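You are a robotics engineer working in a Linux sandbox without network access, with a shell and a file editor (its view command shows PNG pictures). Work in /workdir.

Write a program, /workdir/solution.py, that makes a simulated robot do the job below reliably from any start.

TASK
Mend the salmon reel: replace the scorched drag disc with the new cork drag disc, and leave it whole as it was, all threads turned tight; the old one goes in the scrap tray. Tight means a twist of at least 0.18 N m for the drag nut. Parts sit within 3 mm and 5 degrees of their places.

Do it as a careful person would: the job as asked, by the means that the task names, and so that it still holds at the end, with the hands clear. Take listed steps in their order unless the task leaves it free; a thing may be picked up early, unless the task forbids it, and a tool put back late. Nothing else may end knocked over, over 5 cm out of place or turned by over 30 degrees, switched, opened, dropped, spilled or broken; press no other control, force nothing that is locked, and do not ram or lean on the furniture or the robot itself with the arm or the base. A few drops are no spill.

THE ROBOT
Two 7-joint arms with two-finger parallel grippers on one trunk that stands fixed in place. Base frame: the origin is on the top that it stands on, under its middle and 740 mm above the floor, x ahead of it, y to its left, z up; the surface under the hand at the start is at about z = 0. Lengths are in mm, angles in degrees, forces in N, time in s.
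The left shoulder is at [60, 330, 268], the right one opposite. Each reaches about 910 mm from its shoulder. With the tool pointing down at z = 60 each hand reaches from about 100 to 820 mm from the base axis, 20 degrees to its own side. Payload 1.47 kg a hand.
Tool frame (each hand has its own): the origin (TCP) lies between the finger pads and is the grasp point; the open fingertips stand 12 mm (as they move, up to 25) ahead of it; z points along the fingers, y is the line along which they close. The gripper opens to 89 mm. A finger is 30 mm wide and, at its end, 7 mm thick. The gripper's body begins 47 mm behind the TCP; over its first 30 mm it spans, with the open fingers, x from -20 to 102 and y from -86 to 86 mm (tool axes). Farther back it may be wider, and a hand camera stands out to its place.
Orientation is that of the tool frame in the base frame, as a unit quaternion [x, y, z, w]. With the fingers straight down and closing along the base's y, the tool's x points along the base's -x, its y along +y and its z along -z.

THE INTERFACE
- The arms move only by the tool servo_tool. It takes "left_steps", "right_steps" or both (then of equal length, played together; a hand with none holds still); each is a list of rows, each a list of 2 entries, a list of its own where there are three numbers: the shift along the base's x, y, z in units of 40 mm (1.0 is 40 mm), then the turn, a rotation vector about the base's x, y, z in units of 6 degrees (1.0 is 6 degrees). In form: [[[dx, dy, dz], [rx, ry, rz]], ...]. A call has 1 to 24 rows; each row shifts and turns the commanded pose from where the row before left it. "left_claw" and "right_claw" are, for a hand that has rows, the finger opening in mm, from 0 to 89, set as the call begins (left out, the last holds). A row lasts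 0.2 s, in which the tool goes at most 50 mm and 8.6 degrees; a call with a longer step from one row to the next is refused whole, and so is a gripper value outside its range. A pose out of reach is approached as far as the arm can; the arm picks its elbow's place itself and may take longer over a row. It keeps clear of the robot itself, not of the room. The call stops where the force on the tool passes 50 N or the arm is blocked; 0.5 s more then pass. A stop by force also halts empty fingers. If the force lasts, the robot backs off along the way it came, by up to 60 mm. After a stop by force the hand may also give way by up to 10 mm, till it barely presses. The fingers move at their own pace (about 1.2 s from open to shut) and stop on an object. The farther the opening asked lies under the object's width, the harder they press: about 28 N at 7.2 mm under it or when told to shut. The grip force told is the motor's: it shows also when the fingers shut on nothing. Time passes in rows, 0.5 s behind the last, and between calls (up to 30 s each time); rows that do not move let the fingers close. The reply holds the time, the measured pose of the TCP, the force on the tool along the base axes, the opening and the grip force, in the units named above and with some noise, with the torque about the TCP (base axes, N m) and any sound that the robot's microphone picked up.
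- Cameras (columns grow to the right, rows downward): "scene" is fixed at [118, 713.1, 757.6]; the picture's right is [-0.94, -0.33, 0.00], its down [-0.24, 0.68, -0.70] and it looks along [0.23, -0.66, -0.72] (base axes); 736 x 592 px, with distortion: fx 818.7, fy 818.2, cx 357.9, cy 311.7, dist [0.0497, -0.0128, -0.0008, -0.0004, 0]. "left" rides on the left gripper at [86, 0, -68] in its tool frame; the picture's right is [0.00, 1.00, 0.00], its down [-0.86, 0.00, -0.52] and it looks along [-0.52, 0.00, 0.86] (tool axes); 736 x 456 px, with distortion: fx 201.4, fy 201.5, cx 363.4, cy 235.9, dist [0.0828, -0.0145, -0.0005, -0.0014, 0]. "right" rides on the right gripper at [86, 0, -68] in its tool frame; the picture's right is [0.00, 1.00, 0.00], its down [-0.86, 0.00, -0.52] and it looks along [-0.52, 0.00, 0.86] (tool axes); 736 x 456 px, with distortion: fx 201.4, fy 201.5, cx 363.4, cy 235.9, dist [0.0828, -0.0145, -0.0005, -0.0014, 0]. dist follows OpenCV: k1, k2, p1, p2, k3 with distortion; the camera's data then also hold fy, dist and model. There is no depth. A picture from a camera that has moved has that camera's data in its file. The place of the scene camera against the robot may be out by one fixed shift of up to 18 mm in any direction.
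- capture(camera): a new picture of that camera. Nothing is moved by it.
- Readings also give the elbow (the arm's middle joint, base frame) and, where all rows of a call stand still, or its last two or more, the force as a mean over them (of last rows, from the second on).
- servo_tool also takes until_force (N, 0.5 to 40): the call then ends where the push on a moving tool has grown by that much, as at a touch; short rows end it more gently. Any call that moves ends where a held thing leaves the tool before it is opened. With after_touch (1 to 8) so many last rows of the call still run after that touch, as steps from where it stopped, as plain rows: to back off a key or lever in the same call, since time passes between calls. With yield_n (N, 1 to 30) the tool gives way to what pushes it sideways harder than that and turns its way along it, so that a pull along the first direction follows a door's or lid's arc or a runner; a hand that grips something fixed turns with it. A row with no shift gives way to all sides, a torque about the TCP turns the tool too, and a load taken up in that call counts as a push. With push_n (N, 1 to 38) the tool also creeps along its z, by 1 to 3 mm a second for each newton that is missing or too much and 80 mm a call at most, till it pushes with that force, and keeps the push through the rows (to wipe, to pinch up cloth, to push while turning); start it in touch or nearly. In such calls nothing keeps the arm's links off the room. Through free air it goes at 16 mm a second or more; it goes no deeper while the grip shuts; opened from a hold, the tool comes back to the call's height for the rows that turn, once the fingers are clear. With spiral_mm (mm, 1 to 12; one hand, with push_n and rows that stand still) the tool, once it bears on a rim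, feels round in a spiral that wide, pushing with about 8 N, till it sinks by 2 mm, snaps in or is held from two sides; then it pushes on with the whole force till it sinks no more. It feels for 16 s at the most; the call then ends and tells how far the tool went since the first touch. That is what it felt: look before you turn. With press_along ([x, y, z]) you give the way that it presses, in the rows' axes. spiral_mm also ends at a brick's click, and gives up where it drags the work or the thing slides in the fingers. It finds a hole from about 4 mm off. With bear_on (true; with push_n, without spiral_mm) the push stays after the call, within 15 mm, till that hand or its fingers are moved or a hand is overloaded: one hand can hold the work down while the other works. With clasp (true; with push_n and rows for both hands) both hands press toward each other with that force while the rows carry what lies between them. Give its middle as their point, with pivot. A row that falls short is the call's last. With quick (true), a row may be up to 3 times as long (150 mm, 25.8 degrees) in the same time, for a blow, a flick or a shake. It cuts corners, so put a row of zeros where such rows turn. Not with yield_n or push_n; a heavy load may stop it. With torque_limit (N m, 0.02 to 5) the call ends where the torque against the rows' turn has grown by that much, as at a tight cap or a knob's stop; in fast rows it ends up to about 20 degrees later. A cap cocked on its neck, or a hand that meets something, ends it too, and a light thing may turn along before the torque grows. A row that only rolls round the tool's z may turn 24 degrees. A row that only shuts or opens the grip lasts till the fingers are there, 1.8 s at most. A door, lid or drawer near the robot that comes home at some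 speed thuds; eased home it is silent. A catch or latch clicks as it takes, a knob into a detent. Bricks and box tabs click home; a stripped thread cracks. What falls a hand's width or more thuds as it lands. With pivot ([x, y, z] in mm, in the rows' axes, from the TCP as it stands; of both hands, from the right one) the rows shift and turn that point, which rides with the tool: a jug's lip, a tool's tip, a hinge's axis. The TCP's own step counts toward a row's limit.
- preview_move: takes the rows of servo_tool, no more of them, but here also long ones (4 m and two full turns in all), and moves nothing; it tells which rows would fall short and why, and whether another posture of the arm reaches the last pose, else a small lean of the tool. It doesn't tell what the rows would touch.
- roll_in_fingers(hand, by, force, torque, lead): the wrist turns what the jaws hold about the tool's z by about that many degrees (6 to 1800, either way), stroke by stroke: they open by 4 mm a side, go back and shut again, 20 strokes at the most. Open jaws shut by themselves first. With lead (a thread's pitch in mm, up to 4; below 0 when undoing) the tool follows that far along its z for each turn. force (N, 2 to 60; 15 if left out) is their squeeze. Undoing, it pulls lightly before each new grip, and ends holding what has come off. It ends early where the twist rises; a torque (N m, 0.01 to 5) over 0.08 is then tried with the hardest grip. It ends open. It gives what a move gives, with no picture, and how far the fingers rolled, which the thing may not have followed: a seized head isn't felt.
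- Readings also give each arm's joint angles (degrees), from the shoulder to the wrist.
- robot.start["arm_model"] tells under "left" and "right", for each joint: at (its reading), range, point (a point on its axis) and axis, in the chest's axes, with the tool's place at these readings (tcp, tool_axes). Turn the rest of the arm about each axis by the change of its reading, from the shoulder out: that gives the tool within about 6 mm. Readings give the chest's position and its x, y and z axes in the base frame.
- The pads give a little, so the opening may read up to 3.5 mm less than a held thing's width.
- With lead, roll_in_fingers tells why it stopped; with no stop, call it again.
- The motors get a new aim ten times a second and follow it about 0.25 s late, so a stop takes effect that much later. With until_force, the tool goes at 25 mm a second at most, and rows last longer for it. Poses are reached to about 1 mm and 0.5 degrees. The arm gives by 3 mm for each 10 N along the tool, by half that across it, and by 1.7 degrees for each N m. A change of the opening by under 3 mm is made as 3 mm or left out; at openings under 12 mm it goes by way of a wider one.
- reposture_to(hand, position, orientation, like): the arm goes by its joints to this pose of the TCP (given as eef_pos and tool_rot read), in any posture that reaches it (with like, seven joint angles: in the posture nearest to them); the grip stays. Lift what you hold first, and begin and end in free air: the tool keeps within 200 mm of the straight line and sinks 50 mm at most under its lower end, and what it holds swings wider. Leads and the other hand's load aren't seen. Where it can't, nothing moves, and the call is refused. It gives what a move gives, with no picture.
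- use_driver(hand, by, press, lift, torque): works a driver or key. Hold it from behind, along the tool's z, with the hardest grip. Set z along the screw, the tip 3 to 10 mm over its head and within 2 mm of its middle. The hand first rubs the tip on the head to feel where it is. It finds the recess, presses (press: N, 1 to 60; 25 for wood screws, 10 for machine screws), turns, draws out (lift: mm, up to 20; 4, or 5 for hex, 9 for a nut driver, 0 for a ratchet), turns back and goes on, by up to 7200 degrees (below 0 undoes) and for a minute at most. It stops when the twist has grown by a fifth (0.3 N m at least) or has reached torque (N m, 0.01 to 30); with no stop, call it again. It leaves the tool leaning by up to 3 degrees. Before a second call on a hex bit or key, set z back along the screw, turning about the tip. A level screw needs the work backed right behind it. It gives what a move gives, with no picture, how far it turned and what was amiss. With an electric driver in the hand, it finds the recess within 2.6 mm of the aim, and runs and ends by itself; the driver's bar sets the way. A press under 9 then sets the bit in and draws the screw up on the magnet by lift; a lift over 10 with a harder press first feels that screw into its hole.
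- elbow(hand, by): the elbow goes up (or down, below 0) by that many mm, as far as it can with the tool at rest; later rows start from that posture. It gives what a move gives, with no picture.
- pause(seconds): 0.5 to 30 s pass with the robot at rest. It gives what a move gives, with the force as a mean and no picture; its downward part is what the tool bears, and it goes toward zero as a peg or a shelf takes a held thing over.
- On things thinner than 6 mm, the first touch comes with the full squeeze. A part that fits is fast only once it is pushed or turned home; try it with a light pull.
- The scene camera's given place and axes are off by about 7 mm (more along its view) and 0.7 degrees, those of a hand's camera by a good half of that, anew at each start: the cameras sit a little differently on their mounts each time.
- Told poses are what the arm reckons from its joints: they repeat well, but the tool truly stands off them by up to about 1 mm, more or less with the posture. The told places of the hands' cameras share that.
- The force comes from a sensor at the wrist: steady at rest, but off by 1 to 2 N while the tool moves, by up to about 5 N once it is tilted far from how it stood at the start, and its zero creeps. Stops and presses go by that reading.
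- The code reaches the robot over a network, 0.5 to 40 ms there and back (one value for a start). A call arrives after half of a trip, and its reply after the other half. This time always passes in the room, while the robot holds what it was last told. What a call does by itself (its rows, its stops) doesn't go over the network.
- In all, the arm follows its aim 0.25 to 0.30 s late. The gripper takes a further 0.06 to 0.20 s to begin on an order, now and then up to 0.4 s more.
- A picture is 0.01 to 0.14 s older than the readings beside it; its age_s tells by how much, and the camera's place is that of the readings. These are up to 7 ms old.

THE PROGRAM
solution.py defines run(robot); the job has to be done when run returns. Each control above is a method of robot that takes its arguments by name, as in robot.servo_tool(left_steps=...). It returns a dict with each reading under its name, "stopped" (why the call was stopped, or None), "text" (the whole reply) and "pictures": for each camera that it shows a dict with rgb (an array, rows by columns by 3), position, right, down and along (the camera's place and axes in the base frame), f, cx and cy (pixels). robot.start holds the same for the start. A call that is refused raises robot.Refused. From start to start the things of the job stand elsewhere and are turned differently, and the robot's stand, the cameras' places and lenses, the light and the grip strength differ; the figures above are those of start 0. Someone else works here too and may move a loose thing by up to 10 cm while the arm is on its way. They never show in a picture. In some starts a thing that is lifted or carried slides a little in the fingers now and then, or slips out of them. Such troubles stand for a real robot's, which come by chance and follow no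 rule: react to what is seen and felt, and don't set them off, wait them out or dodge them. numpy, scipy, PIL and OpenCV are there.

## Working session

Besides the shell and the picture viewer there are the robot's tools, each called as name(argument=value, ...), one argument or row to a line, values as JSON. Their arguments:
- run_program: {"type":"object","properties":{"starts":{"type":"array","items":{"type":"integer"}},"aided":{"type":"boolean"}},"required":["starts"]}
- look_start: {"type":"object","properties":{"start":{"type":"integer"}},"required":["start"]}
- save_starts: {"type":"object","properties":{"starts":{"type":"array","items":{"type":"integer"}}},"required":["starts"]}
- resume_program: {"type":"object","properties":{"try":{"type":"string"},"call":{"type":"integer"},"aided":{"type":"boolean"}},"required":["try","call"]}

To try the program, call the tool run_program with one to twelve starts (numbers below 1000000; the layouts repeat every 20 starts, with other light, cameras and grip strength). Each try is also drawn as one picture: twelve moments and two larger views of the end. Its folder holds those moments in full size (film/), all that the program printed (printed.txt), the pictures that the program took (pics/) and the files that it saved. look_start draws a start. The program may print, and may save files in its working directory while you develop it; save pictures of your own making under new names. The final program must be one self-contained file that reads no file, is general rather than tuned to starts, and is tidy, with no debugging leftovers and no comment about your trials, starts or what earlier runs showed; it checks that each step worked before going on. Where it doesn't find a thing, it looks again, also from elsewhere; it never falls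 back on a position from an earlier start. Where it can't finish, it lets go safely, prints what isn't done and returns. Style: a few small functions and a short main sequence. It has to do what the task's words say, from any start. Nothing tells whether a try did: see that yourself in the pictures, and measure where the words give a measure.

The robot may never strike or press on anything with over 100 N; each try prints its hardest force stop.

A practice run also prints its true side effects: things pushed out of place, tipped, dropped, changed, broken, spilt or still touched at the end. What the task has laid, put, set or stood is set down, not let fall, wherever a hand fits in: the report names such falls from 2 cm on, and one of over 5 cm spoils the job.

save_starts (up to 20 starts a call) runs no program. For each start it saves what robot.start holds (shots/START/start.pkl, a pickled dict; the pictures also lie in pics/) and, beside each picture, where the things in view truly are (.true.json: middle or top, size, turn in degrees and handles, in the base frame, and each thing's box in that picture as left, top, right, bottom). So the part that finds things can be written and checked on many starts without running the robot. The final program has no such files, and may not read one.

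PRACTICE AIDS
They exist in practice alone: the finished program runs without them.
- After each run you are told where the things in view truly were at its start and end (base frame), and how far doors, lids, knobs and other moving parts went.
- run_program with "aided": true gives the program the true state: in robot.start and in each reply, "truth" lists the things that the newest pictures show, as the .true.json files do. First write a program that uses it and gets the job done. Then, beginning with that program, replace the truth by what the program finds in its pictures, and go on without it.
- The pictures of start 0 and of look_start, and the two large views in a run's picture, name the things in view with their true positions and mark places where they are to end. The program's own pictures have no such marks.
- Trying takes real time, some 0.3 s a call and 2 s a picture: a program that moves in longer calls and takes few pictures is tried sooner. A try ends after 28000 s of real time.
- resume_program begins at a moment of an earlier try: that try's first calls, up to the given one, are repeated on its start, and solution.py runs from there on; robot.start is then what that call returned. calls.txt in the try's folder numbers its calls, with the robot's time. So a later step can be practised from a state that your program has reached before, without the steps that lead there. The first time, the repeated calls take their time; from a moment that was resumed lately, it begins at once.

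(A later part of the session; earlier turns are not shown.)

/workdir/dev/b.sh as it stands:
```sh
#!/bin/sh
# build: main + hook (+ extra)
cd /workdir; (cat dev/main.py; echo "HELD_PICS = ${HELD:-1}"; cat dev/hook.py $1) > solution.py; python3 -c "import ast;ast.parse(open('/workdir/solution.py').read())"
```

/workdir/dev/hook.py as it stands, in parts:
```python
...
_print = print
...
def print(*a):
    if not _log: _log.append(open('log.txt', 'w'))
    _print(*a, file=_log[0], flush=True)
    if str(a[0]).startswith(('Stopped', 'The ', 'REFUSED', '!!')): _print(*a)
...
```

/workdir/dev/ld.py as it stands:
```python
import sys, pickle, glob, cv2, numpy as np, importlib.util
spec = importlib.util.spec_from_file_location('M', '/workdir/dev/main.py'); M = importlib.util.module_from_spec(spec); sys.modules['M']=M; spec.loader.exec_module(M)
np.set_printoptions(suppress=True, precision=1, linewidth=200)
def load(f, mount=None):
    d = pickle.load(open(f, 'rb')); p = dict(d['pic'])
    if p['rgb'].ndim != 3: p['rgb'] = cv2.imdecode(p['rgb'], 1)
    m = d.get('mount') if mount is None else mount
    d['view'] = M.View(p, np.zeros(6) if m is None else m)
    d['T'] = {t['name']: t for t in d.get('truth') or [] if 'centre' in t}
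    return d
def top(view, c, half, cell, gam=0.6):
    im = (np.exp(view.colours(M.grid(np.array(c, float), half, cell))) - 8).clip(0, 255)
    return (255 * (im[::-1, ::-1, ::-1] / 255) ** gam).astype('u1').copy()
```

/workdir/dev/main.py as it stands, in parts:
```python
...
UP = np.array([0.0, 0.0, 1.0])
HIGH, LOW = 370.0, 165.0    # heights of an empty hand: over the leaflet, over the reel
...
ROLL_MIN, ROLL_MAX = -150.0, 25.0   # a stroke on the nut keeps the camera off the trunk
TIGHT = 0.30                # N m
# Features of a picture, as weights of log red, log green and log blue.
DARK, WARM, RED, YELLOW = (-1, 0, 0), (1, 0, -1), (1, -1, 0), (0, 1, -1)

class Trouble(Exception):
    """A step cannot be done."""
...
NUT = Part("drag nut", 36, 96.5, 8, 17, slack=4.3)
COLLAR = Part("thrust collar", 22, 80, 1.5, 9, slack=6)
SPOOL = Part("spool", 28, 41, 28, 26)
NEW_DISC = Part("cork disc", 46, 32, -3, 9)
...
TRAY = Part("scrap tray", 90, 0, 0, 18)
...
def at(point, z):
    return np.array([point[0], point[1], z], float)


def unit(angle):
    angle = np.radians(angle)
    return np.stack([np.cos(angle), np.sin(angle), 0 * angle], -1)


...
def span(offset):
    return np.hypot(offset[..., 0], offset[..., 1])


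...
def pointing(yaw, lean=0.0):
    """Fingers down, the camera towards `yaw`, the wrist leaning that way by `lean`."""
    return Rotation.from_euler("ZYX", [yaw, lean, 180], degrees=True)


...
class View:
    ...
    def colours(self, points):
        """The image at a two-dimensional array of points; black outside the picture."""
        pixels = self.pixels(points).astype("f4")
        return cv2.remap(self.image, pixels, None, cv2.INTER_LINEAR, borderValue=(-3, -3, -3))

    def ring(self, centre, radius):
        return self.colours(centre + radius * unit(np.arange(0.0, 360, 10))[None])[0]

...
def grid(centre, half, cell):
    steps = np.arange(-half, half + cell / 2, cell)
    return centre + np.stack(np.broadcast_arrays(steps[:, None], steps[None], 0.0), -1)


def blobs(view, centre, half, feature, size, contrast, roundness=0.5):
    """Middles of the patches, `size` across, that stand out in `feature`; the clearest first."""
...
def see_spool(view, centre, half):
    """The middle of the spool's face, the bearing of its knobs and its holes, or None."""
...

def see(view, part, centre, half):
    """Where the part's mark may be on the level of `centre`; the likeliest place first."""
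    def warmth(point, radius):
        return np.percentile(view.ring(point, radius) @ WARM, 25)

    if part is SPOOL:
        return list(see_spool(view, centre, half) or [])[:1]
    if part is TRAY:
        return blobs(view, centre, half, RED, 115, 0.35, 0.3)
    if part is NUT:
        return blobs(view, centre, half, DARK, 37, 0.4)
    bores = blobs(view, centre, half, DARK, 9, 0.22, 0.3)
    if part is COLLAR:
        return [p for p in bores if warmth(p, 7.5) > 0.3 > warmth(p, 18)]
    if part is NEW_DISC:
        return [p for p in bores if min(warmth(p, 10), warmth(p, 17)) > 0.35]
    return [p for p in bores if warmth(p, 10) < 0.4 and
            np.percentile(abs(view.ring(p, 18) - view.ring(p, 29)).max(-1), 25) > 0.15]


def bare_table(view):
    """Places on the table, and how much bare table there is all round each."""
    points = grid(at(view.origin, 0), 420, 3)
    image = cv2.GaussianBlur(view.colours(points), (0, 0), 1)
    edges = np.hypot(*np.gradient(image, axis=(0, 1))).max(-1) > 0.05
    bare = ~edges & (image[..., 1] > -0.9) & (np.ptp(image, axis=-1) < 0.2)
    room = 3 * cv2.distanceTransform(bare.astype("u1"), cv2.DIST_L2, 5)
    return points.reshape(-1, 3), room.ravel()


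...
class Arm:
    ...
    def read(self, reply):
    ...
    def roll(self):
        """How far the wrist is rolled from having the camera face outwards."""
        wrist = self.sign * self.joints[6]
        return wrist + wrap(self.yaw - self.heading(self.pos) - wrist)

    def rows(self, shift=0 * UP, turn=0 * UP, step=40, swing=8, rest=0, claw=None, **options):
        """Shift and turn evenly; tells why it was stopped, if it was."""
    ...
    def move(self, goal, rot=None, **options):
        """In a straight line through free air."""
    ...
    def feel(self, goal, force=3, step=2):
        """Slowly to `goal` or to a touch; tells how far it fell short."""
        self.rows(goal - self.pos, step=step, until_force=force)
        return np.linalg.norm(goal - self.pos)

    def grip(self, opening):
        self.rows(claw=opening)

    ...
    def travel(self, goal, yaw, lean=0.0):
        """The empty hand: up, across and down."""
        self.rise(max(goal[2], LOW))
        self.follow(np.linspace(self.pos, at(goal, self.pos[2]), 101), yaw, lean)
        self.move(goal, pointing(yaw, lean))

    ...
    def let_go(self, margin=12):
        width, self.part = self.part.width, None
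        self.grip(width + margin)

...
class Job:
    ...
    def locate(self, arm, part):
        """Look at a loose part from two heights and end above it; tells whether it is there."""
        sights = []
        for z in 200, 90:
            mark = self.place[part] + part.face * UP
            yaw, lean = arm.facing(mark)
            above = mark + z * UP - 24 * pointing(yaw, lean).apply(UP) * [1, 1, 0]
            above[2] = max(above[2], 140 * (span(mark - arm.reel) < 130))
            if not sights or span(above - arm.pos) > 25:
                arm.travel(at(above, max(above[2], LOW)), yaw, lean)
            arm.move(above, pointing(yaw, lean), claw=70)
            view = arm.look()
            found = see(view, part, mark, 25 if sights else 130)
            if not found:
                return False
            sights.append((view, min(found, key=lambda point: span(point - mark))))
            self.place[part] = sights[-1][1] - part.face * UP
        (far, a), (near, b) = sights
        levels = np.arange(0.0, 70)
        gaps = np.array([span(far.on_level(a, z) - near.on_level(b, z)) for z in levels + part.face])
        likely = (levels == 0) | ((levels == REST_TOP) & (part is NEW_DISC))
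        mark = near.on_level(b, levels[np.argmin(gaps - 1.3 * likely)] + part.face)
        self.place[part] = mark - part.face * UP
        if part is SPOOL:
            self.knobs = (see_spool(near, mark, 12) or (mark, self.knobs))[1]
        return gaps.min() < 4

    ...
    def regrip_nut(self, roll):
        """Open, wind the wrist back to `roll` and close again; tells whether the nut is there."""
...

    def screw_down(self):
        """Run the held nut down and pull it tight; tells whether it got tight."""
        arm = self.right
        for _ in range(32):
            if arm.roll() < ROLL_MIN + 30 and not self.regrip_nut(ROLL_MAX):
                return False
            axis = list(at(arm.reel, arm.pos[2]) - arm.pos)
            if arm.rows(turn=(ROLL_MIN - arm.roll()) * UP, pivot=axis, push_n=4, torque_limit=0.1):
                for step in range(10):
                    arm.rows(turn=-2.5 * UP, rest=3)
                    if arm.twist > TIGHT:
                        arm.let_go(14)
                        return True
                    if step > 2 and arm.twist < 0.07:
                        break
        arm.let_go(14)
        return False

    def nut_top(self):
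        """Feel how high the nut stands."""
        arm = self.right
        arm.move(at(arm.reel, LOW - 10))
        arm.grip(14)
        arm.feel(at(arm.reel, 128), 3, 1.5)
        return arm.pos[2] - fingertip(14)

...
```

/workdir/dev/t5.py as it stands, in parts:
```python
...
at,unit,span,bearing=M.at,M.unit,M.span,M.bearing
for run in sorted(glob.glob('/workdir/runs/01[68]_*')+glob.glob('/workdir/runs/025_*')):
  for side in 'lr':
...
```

resume_program(
  try="030_start7",
  call=468,
  aided=true,
)

```text
start 7: the program ran to its end; ended at 1029 s after 228 calls; force stops 0; side effects: reel knob is still touched; picture: runs/031_start7/film.png
truly, at the start (base frame, mm): cork drag disc middle [65.0, 188.0, 18.0], turned -60.0 degrees; reel spool middle [210.0, 0.0, 64.0], turned -90.0 degrees; thrust collar middle [210.0, 0.0, 84.0], turned -90.0 degrees; drag nut middle [210.0, 0.0, 101.0], turned -90.0 degrees; reel scrap top [280.0, -310.0, 4.0], turned -90.0 degrees; reel leaflet middle [512.0, 48.0, 133.0], turned -106.0 degrees; scrap tray middle [280.0, -310.0, 11.0], turned -90.0 degrees
truly, at the end (base frame, mm): reel spool middle [210.0, 0.0, 65.0], turned -91.0 degrees; thrust collar middle [210.0, 0.0, 84.0], turned -67.0 degrees; drag nut middle [210.0, 0.0, 101.0], turned 19.0 degrees; reel scrap top [280.0, -310.0, 4.0], turned -90.0 degrees; disc rest middle [65.0, 188.0, 7.0], turned -60.0 degrees; reel leaflet middle [512.0, 48.0, 133.0], turned -106.0 degrees; scrap tray middle [280.0, -310.0, 11.0], turned -90.0 degrees
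45.0 [-0.09, -0.09, -0.07, -0.05, -0.07, -0.06, -0.05, -0.03] -0.06 pause 0.0 36.0 [('reel spo', -90.0, [210.0, 0.0, 65.0]), ('drag nut', 45.0, [210.0, 0.0, 101.0])] []
42.5 [0.01, 0.05, 0.02, 0.09, 0.01, 0.09, 0.06, -0.02] 0.04 pause 0.08 36.0  []
39.4 [0.22, 0.12, 0.1, 0.05, 0.02, 0.03, 0.07, 0.03] 0.08 pause 0.04 36.0  []
36.2 [0.19, 0.02, 0.19, 0.15, 0.08, 0.12, 0.02, 0.04] 0.1 pause 0.12 36.0 [('reel spo', -90.0, [210.0, 0.0, 65.0]), ('drag nut', 36.0, [210.0, 0.0, 101.0])] []
33.5 [0.27, 0.15, 0.16, 0.09, 0.12, 0.07, 0.08, 0.06] 0.12 pause 0.24 36.0  []
30.3 [0.15, 0.17, 0.28, 0.16, 0.18, 0.16, 0.08, -0.01] 0.15 pause 0.04 36.0  []
27.2 [0.38, 0.12, 0.2, 0.17, 0.19, 0.1, 0.02, 0.08] 0.16 pause 0.04 36.0 [('reel spo', -91.0, [210.0, 0.0, 65.0]), ('drag nut', 31.0, [210.0, 0.0, 101.0])] []
24.2 [0.31, 0.23, 0.09, 0.22, 0.06, 0.14, 0.11, 0.08] 0.16 pause 0.0 35.6  []
21.3 [0.07, 0.09, 0.05, -0.07, 0.17, 0.09, 0.0, -0.02] 0.05 pause -0.05 35.6  []
18.1 [0.18, 0.2, 0.09, 0.09, 0.1, 0.02, -0.17, -0.16] 0.04 pause 0.02 35.3 [('reel spo', -91.0, [210.0, 0.0, 65.0]), ('drag nut', 31.0, [210.0, 0.0, 101.0])] []
15.5 [0.28, 0.11, 0.19, 0.24, 0.14, -0.02, -0.06, 0.23] 0.14 pause -0.06 34.9  []
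12.4 [0.2, 0.4, 0.08, 0.21, 0.18, 0.01, 0.27, 0.03] 0.17 pause 0.01 34.9  []
9.5 [0.36, 0.27, 0.04, -0.01, 0.02, 0.22, 0.27, 0.28] 0.18 pause 0.02 34.9 [('reel spo', -91.0, [210.0, 0.0, 65.0]), ('drag nut', 26.0, [210.0, 0.0, 101.0])] []
6.5 [0.34, 0.25, 0.12, 0.28, 0.09, 0.27, 0.1, 0.23] 0.21 pause 0.14 35.3  []
3.6 [0.51, 0.42, 0.3, 0.13, 0.12, 0.1, 0.08, 0.09] 0.22 pause 0.33 35.3  []
0.6 [0.51, 0.34, 0.22, 0.14, 0.15, 0.13, 0.11, 0.13] 0.22 pause 0.23 35.3 [('reel spo', -91.0, [210.0, 0.0, 65.0]), ('drag nut', 20.0, [210.0, 0.0, 101.0])] []
-2.6 [0.37, 0.3, 0.24, 0.2, 0.22, 0.22, 0.2, 0.09] 0.23 pause 0.04 35.6  []
-5.5 [0.51, 0.36, 0.23, 0.2, 0.16, 0.14, 0.11, 0.14] 0.23 pause 0.09 35.6  []
-8.9 [0.26, 0.21, 0.2, 0.12, 0.13, 0.15, 0.15, 0.11] 0.17 pause -0.05 36.0 [('reel spo', -91.0, [210.0, 0.0, 65.0]), ('drag nut', 19.0, [210.0, 0.0, 101.0])] []
-11.8 [0.23, 0.2, 0.0, -0.03, -0.07, -0.07, -0.09, -0.1] 0.01 pause 0.08 36.0  []
-14.9 [0.31, 0.23, 0.05, -0.01, -0.1, -0.14, -0.13, -0.07] 0.02 pause -0.05 36.0  []
-18.1 [0.28, 0.15, 0.15, 0.05, -0.13, -0.13, -0.12, -0.01] 0.03 pause 0.01 35.6 [('reel spo', -91.0, [210.0, 0.0, 65.0]), ('drag nut', 19.0, [210.0, 0.0, 101.0])] []
```

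```bash
cd /workdir; cat > dev/x5.py <<'E'

def run(robot):
    arm = Arm(robot, 'right')
    def truth():
        rep = robot.capture(camera='right')
        return [(t['name'][:8], t['yaw']) for t in rep.get('truth') or [] if 'nut' in t['name']]
    for tq in 0.2, 0.3, 0.4:
        rep = robot.roll_in_fingers(hand='right', by=40, force=30, torque=tq, lead=1)
        arm.read(rep)
        _print(tq, arm.yaw, arm.pos, truth(), [l for l in rep['text'].split('\n') if not l.startswith(('left_', 'right_', 'chest'))])
E
dev/b.sh dev/x5.py
```

```text
(no output)
```

resume_program(
  try="030_start7",
  call=468,
  aided=true,
)

```text
start 7: the program ran to its end; ended at 796 s after 6 calls; force stops 0; side effects: none; picture: runs/032_start7/film.png
truly, at the start (base frame, mm): cork drag disc middle [65.0, 188.0, 18.0], turned -60.0 degrees; reel spool middle [210.0, 0.0, 64.0], turned -90.0 degrees; thrust collar middle [210.0, 0.0, 84.0], turned -90.0 degrees; drag nut middle [210.0, 0.0, 101.0], turned -90.0 degrees; reel scrap top [280.0, -310.0, 4.0], turned -90.0 degrees; reel leaflet middle [512.0, 48.0, 133.0], turned -106.0 degrees; scrap tray middle [280.0, -310.0, 11.0], turned -90.0 degrees
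truly, at the end (base frame, mm): reel spool middle [210.0, 0.0, 65.0], turned -90.0 degrees; thrust collar middle [210.0, 0.0, 84.0], turned -67.0 degrees; drag nut middle [210.0, 0.0, 101.0], turned 34.0 degrees; scorched drag disc middle [281.0, -311.0, 9.0], turned -96.0 degrees; reel scrap top [280.0, -310.0, 4.0], turned -90.0 degrees; disc rest middle [65.0, 188.0, 7.0], turned -60.0 degrees; reel leaflet middle [512.0, 48.0, 133.0], turned -106.0 degrees; scrap tray middle [280.0, -310.0, 11.0], turned -90.0 degrees
0.2 41.68887147293712 [209.8  -0.  125.1] [('drag nut', 40.0)] ['time: 770.5', 'fingers rolled: 1.0', 'strokes: 2', 'stopped: the twist at the wrist rose to the torque asked for']
0.3 34.441690497577845 [209.9   0.1 125.1] [('drag nut', 32.0)] ['time: 783.1', 'fingers rolled: 1.0', 'strokes: 2', 'stopped: the twist at the wrist rose to the torque asked for']
0.4 30.96248969610657 [209.9   0.2 125.1] [('drag nut', 34.0)] ['time: 795.9', 'fingers rolled: 1.0', 'strokes: 2', 'stopped: the twist at the wrist rose to the torque asked for']
```

```bash
cd /workdir; cat > dev/x5.py <<'E'

def run(robot):
    arm = Arm(robot, 'right')
    def truth():
        rep = robot.capture(camera='right')
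        return [(t['name'][:8], t['yaw']) for t in rep.get('truth') or [] if 'nut' in t['name'] or 'spool' in t['name']]
    for k in range(12):
        rep = robot.servo_tool(right_steps=[[[0, 0, 0], [0, 0, -0.5]]] * 2)
        arm.read(rep)
        _print(round(arm.yaw, 1), arm.twist, arm.opening, rep['right_grasp_force'], truth(), [l for l in rep['text'].split('\n') if not l.startswith(('left_', 'right_', 'chest', 'time'))])
E
dev/b.sh dev/x5.py
```

```text
(no output)
```

resume_program(
  try="030_start7",
  call=468,
  aided=true,
)

```text
start 7: the program ran to its end; ended at 769 s after 24 calls; force stops 0; side effects: reel knob is still touched; picture: runs/033_start7/film.png
truly, at the start (base frame, mm): cork drag disc middle [65.0, 188.0, 18.0], turned -60.0 degrees; reel spool middle [210.0, 0.0, 64.0], turned -90.0 degrees; thrust collar middle [210.0, 0.0, 84.0], turned -90.0 degrees; drag nut middle [210.0, 0.0, 101.0], turned -90.0 degrees; reel scrap top [280.0, -310.0, 4.0], turned -90.0 degrees; reel leaflet middle [512.0, 48.0, 133.0], turned -106.0 degrees; scrap tray middle [280.0, -310.0, 11.0], turned -90.0 degrees
truly, at the end (base frame, mm): reel spool middle [210.0, 0.0, 65.0], turned -91.0 degrees; thrust collar middle [210.0, 0.0, 84.0], turned -67.0 degrees; drag nut middle [210.0, 0.0, 101.0], turned 21.0 degrees; scorched drag disc middle [281.0, -311.0, 9.0], turned -96.0 degrees; reel scrap top [280.0, -310.0, 4.0], turned -90.0 degrees; disc rest middle [65.0, 188.0, 7.0], turned -60.0 degrees; reel leaflet middle [512.0, 48.0, 133.0], turned -106.0 degrees; scrap tray middle [280.0, -310.0, 11.0], turned -90.0 degrees
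39.6 0.25 36.0 25.3 [('reel spo', -90.0), ('drag nut', 39.0)] ["right joints allow a turn about the tool's z of: [190.0, -200.0]"]
33.8 0.41 36.0 24.7 [('reel spo', -90.0), ('drag nut', 34.0)] ["right joints allow a turn about the tool's z of: [190.0, -210.0]"]
27.9 0.46 36.0 24.6 [('reel spo', -90.0), ('drag nut', 30.0)] ["right joints allow a turn about the tool's z of: [180.0, -210.0]"]
21.8 0.29 35.6 24.4 [('reel spo', -90.0), ('drag nut', 30.0)] ["right joints allow a turn about the tool's z of: [180.0, -220.0]"]
15.9 0.37 34.9 24.8 [('reel spo', -90.0), ('drag nut', 30.0)] ["right joints allow a turn about the tool's z of: [170.0, -220.0]"]
10.4 0.61 34.9 24.4 [('reel spo', -90.0), ('drag nut', 27.0)] ["right joints allow a turn about the tool's z of: [160.0, -230.0]"]
4.5 0.63 35.3 25.3 [('reel spo', -90.0), ('drag nut', 23.0)] ["right joints allow a turn about the tool's z of: [160.0, -240.0]"]
-1.6 0.56 35.6 24.7 [('reel spo', -91.0), ('drag nut', 22.0)] ["right joints allow a turn about the tool's z of: [150.0, -240.0]"]
-7.7 0.47 36.0 25.2 [('reel spo', -91.0), ('drag nut', 22.0)] ["right joints allow a turn about the tool's z of: [150.0, -250.0]"]
-14.4 0.36 35.6 25.0 [('reel spo', -91.0), ('drag nut', 22.0)] ["right joints allow a turn about the tool's z of: [140.0, -250.0]"]
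-20.6 0.21 35.3 24.7 [('reel spo', -91.0), ('drag nut', 22.0)] ["right joints allow a turn about the tool's z of: [130.0, -260.0]"]
-25.8 0.56 35.3 24.9 [('reel spo', -91.0), ('drag nut', 21.0)] ["right joints allow a turn about the tool's z of: [130.0, -270.0]"]
```

```bash
cd /workdir/dev; python3 - <<'E'
s=open('main.py').read()
a=s.index('    def screw_down(self):'); b=s.index('    def nut_top(self):')
s=s[:a]+'''    def pull_tight(self):
        """Short pulls on the held nut; tells whether three of them met the full twist."""
        twists = []
        while len(twists) < (10 if max(twists, default=0) > 0.1 else 3):
            self.right.rows(turn=-6 * UP, swing=3)
            twists.append(self.right.twist)
            if sum(twist > TIGHT for twist in twists) == 3:
                return True
        return False

    def screw_down(self):
        """Run the held nut down and pull it tight; tells whether it got tight."""
        arm = self.right
        for _ in range(32):
            axis = list(at(arm.reel, arm.pos[2]) - arm.pos)
            resists = arm.rows(turn=(ROLL_MIN - arm.roll()) * UP, pivot=axis, push_n=4, torque_limit=0.1)
            if not self.regrip_nut(ROLL_MAX):
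                return False
            if resists and self.pull_tight():
                arm.let_go(14)
                return True
        arm.let_go(14)
        raise Trouble("the drag nut does not get tight")

'''+s[b:]
a=s.index('def see(view'); b=s.index('def bare_table')
s=s[:a]+'''def centred(view, point, radius):
    """`point` moved to the middle of the dark outline round it, which a shadow does not shift."""
    rays, radii = unit(np.arange(0.0, 360, 10)), np.arange(radius - 7, radius + 7, 0.5)
    for _ in range(4):
        light = np.exp(view.colours(point + radii[:, None, None] * rays)[..., 1])
        edges = radii[np.gradient(light, axis=0).argmax(0)]
        point = point + 2 * (edges[:, None] * rays).mean(0)
    return point


def see(view, part, centre, half):
    """Where the part's mark may be on the level of `centre`; the likeliest place first."""
    def warmth(point, radius):
        return np.percentile(view.ring(point, radius) @ WARM, 25)

    def step(point, inner, outer):
        return abs(view.ring(point, inner) - view.ring(point, outer)).max(-1)

    if part is SPOOL:
        return list(see_spool(view, centre, half) or [])[:1]
    if part is TRAY:
        return blobs(view, centre, half, RED, 115, 0.35, 0.3)
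    if part is NUT:
        return [centred(view, p, 18) for p in blobs(view, centre, half, DARK, 37, 0.4)]
    bores = blobs(view, centre, half, DARK, 9, 0.22, 0.3)
    if part is COLLAR:
        return [p for p in bores if warmth(p, 7.5) > 0.3 > warmth(p, 18)]
    if part is NEW_DISC:
        return [p for p in bores if min(warmth(p, 10), warmth(p, 17)) > 0.35]
    return [p for p in bores if -0.15 < warmth(p, 14) < 0.4 and
            np.percentile(step(p, 10, 18), 75) < 0.25 and np.percentile(step(p, 18, 29), 25) > 0.15]


'''+s[b:]
s=s.replace('''            if not sights or span(above - arm.pos) > 25:
                arm.travel(at(above, max(above[2], LOW)), yaw, lean)
            arm.move(above, pointing(yaw, lean), claw=70)
''','''            arm.travel(above, yaw, lean)
            arm.grip(70)
''')
s=s.replace("DARK, WARM, RED, YELLOW = (-1, 0, 0),","DARK, WARM, RED, YELLOW = (0, -1, 0),")
open('main.py','w').write(s)
E
cat > t8.py <<'E'
from ld import *
# all loose parts in all saved pictures: errors of see()
P={'drag nut':(M.NUT,11.5),'thrust collar':(M.COLLAR,4.5),'cork drag disc':(M.NEW_DISC,4.5),'scorched drag disc':(M.OLD_DISC,4.5),'reel spool':(M.SPOOL,23.5)}
from collections import defaultdict
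R=defaultdict(list)
pat=sys.argv[1:] or ['01[68]_*','030_*']
for f in sorted(sum((glob.glob(f'/workdir/runs/{p}/*.pkl') for p in pat),[])):
    kind=f.split('_')[-1][:-4]
    if kind not in ('locate','search','scrap'): continue
    d=load(f); v=d['view']
    if d['mount'] is None or not np.any(d['mount']): continue
    for name,(part,h) in P.items():
        t=d['T'].get(name)
        if not t or t['tilt']>5 or t['centre'][2]-h>15: continue
        c=M.at(t['centre'],round(t['centre'][2]-h+.01)+part.face)
        dist=M.span(c-d['pos'])
        if kind=='search':
            if dist>250: continue
            r=M.see(v,part,M.at(d['pos'],c[2])-[30,0,0],420)
        else:
            if dist>40: continue
            r=M.see(v,part,c,130)
        e=sorted(float(M.span(p-c)) for p in r)
        R[name,kind].append((f[14:],e))
for k,L in sorted(R.items()):
    hit=[e[0] for f,e in L if e and e[0]<8]
    print(k,len(L),'hit',len(hit),'err med/max',np.round([np.median(hit),max(hit)],1) if hit else None,'false',sum(x>=8 for f,e in L for x in e))
    for f,e in L:
        if not e or e[0]>(8 if k[1]=='search' else 1.8): print('      ',f,np.round(e,1))
E
python3 t8.py
```

```text
('cork drag disc', 'locate') 18 hit 18 err med/max [1.3 2.5] false 0
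       018_start15/313_l_locate.pkl [2.2]
       018_start15/316_l_locate.pkl [2.1]
       030_start13/286_l_locate.pkl [2.5]
       030_start15/279_l_locate.pkl [2.1]
       030_start15/282_l_locate.pkl [1.9]
('cork drag disc', 'search') 18 hit 18 err med/max [1.4 3.3] false 0
('drag nut', 'locate') 12 hit 12 err med/max [0.9 2.1] false 2
       030_start7/379_r_locate.pkl [  2.1 140.8]
('drag nut', 'search') 8 hit 8 err med/max [2.4 3.2] false 13
('reel spool', 'locate') 42 hit 42 err med/max [0.9 2. ] false 0
       018_start15/343_l_locate.pkl [1.9]
       018_start8/375_l_locate.pkl [2.]
       030_start0/324_r_locate.pkl [1.9]
       030_start0/344_r_locate.pkl [1.9]
('reel spool', 'search') 12 hit 12 err med/max [0.8 2.7] false 0
('scorched drag disc', 'locate') 2 hit 2 err med/max [0.8 0.9] false 0
('scorched drag disc', 'scrap') 6 hit 6 err med/max [0.6 0.8] false 0
('scorched drag disc', 'search') 8 hit 8 err med/max [2.5 2.9] false 0
('thrust collar', 'locate') 14 hit 14 err med/max [0.9 1.6] false 0
('thrust collar', 'search') 8 hit 2 err med/max [1.3 1.5] false 1
       030_start0/279_r_search.pkl []
       030_start0/283_r_search.pkl []
       030_start0/311_r_search.pkl []
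       030_start0/315_r_search.pkl [467.9]
       030_start0/329_r_search.pkl []
       030_start0/333_r_search.pkl []
```

```bash
cd /workdir/dev; python3 - <<'E'
s=open('main.py').read()
s=s.replace('''        return [centred(view, p, 18) for p in blobs(view, centre, half, DARK, 37, 0.4)]
''','''        found = [centred(view, p, 18) for p in blobs(view, centre, half, DARK, 37, 0.4)]
        return [p for p in found if np.percentile((view.ring(p, 14) - view.ring(p, 24)) @ DARK, 20) > 0.2]
''')
s=s.replace('''        return [p for p in bores if warmth(p, 7.5) > 0.3 > warmth(p, 18)]
''','''        return ([p for p in bores if warmth(p, 7.5) > 0.3 > warmth(p, 18)] or
                [p for p in blobs(view, centre, half, WARM, 22, 0.2) if warmth(p, 6) > 0.2 > warmth(p, 20)])
''')
open('main.py','w').write(s)
E
python3 t8.py
cat > x6.py <<'E'

_put = Job.put_aside
def _put2(self, arm, dwell=0):
    if dwell:
        arm.feel(arm.pos + 45 * UP, 15); t0 = None; out = []
        for k in range(40):
            rep = self.robot.r.capture(camera='scene'); self.robot.n += 1
            t0 = t0 or rep['time']
            z = [t['centre'][2] for t in rep.get('truth') or [] if 'scorched' in t['name']]
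            out.append((int(rep['time'] - t0), z[0] if z else None))
            if z and z[0] < 45: break
            arm.read(self.robot.r.pause(seconds=6)); self.robot.n += 1
        print('The cling', out[-2:], len(out))
    return _put(self, arm)
Job.put_aside = _put2
E
cd ..; dev/b.sh dev/x6.py
```

```text
('cork drag disc', 'locate') 18 hit 18 err med/max [1.3 2.5] false 0
       018_start15/313_l_locate.pkl [2.2]
       018_start15/316_l_locate.pkl [2.1]
       030_start13/286_l_locate.pkl [2.5]
       030_start15/279_l_locate.pkl [2.1]
       030_start15/282_l_locate.pkl [1.9]
('cork drag disc', 'search') 18 hit 18 err med/max [1.4 3.3] false 0
('drag nut', 'locate') 12 hit 12 err med/max [0.9 2.1] false 0
       030_start7/379_r_locate.pkl [2.1]
('drag nut', 'search') 8 hit 8 err med/max [2.4 3.2] false 0
('reel spool', 'locate') 42 hit 42 err med/max [0.9 2. ] false 0
       018_start15/343_l_locate.pkl [1.9]
       018_start8/375_l_locate.pkl [2.]
       030_start0/324_r_locate.pkl [1.9]
       030_start0/344_r_locate.pkl [1.9]
('reel spool', 'search') 12 hit 12 err med/max [0.8 2.7] false 0
('scorched drag disc', 'locate') 2 hit 2 err med/max [0.8 0.9] false 0
('scorched drag disc', 'scrap') 6 hit 6 err med/max [0.6 0.8] false 0
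('scorched drag disc', 'search') 8 hit 8 err med/max [2.5 2.9] false 0
('thrust collar', 'locate') 14 hit 14 err med/max [0.9 1.6] false 0
('thrust collar', 'search') 8 hit 3 err med/max [1.5 2. ] false 6
       030_start0/279_r_search.pkl [455.3]
       030_start0/283_r_search.pkl [465.5]
       030_start0/311_r_search.pkl [454.8]
       030_start0/315_r_search.pkl [467.9]
       030_start0/329_r_search.pkl [455.3]
```

```bash
cd /workdir/dev; cat > t9.py <<'E'
from ld import *
ims=[]
for f in ['279_r_search','283_r_search','329_r_search']:
    d=load('/workdir/runs/030_start0/'+f+'.pkl'); v=d['view']; t=d['T']['thrust collar']
    c=M.at(t['centre'],9)
    r=M.see(v,M.COLLAR,M.at(d['pos'],9)-[30,0,0],420)
    print(f,r,[(np.percentile(v.ring(c,q)@M.WARM,[25,50])).round(2).tolist() for q in (2,6,8,20)], M.blobs(v,c,20,M.WARM,22,.2))
    for p in [c]+r[:1]:
        im=(np.exp(v.colours(M.grid(p,40,.3)))*150).clip(0,255)[::-1,::-1,::-1].astype('u1'); ims.append(im)
cv2.imwrite('a.png',np.hstack(ims))
E
python3 t9.py
```

```text
279_r_search [array([253.9, 115.8,   9. ])] [[0.07, 0.11], [0.02, 0.04], [0.03, 0.04], [0.02, 0.02]] []
283_r_search [array([251.8, 126.5,   9. ]), array([ 252.6, -338.8,    9. ])] [[0.31, 0.36], [0.21, 0.24], [0.19, 0.21], [-0.01, -0.0]] []
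329_r_search [array([253.7, 116.2,   9. ])] [[0.03, 0.06], [0.01, 0.02], [0.02, 0.03], [0.01, 0.02]] []
```

View /workdir/dev/a.png

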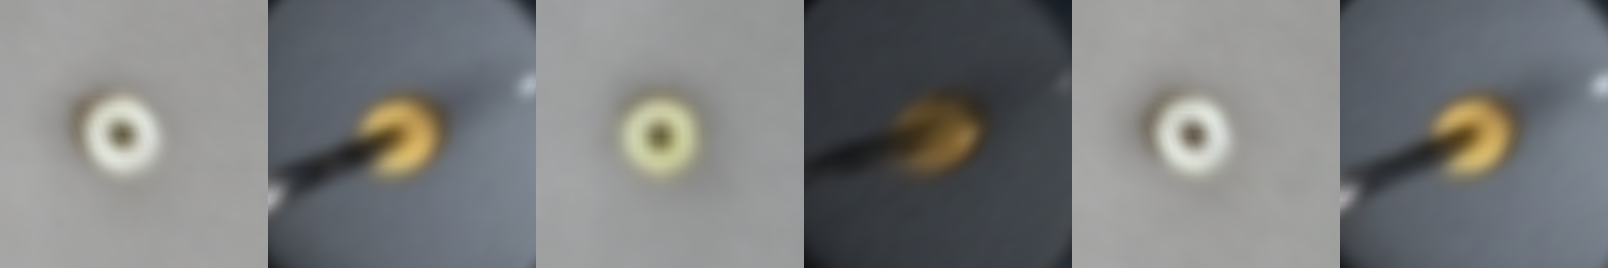

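```bash
cd /workdir/dev; python3 - <<'E'
s=open('main.py').read()
s=s.replace('''        return ([p for p in bores if warmth(p, 7.5) > 0.3 > warmth(p, 18)] or
                [p for p in blobs(view, centre, half, WARM, 22, 0.2) if warmth(p, 6) > 0.2 > warmth(p, 20)])
''','''        return [p for p in bores if brassy(view.ring(p, 7.5) - view.ring(p, 17))]
''')
s=s.replace('''    def step(point, inner, outer):''','''    def brassy(colours):    # warm, or white in a glare
        return np.percentile(np.maximum(colours @ WARM, colours[:, 0]), 20) > 0.2

    def step(point, inner, outer):''')
open('main.py','w').write(s)
E
sed -i 's/        if not e or e\[0\]>(8 if k\[1\]==.search. else 1.8)/        if len(e)!=1 or e[0]>(8 if k[1]=="search" else 1.8)/' t8.py; python3 t8.py | grep -A12 thrust
```

```text
('thrust collar', 'locate') 14 hit 14 err med/max [0.9 1.6] false 0
('thrust collar', 'search') 8 hit 8 err med/max [2.8 4.5] false 9
       030_start0/279_r_search.pkl [  4.5 308.7]
       030_start0/283_r_search.pkl [  2.8 323.1]
       030_start0/311_r_search.pkl [  3.9 308.8]
       030_start0/315_r_search.pkl [  2.8 322.8 467.9]
       030_start0/329_r_search.pkl [  4.5 309.2]
       030_start0/333_r_search.pkl [  2.6 322.6]
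       030_start11/297_r_search.pkl [  1.2 236.4]
       030_start11/301_r_search.pkl [  1.5 245. ]
```

```bash
cd /workdir; dev/b.sh dev/x6.py
```

```text
(no output)
```

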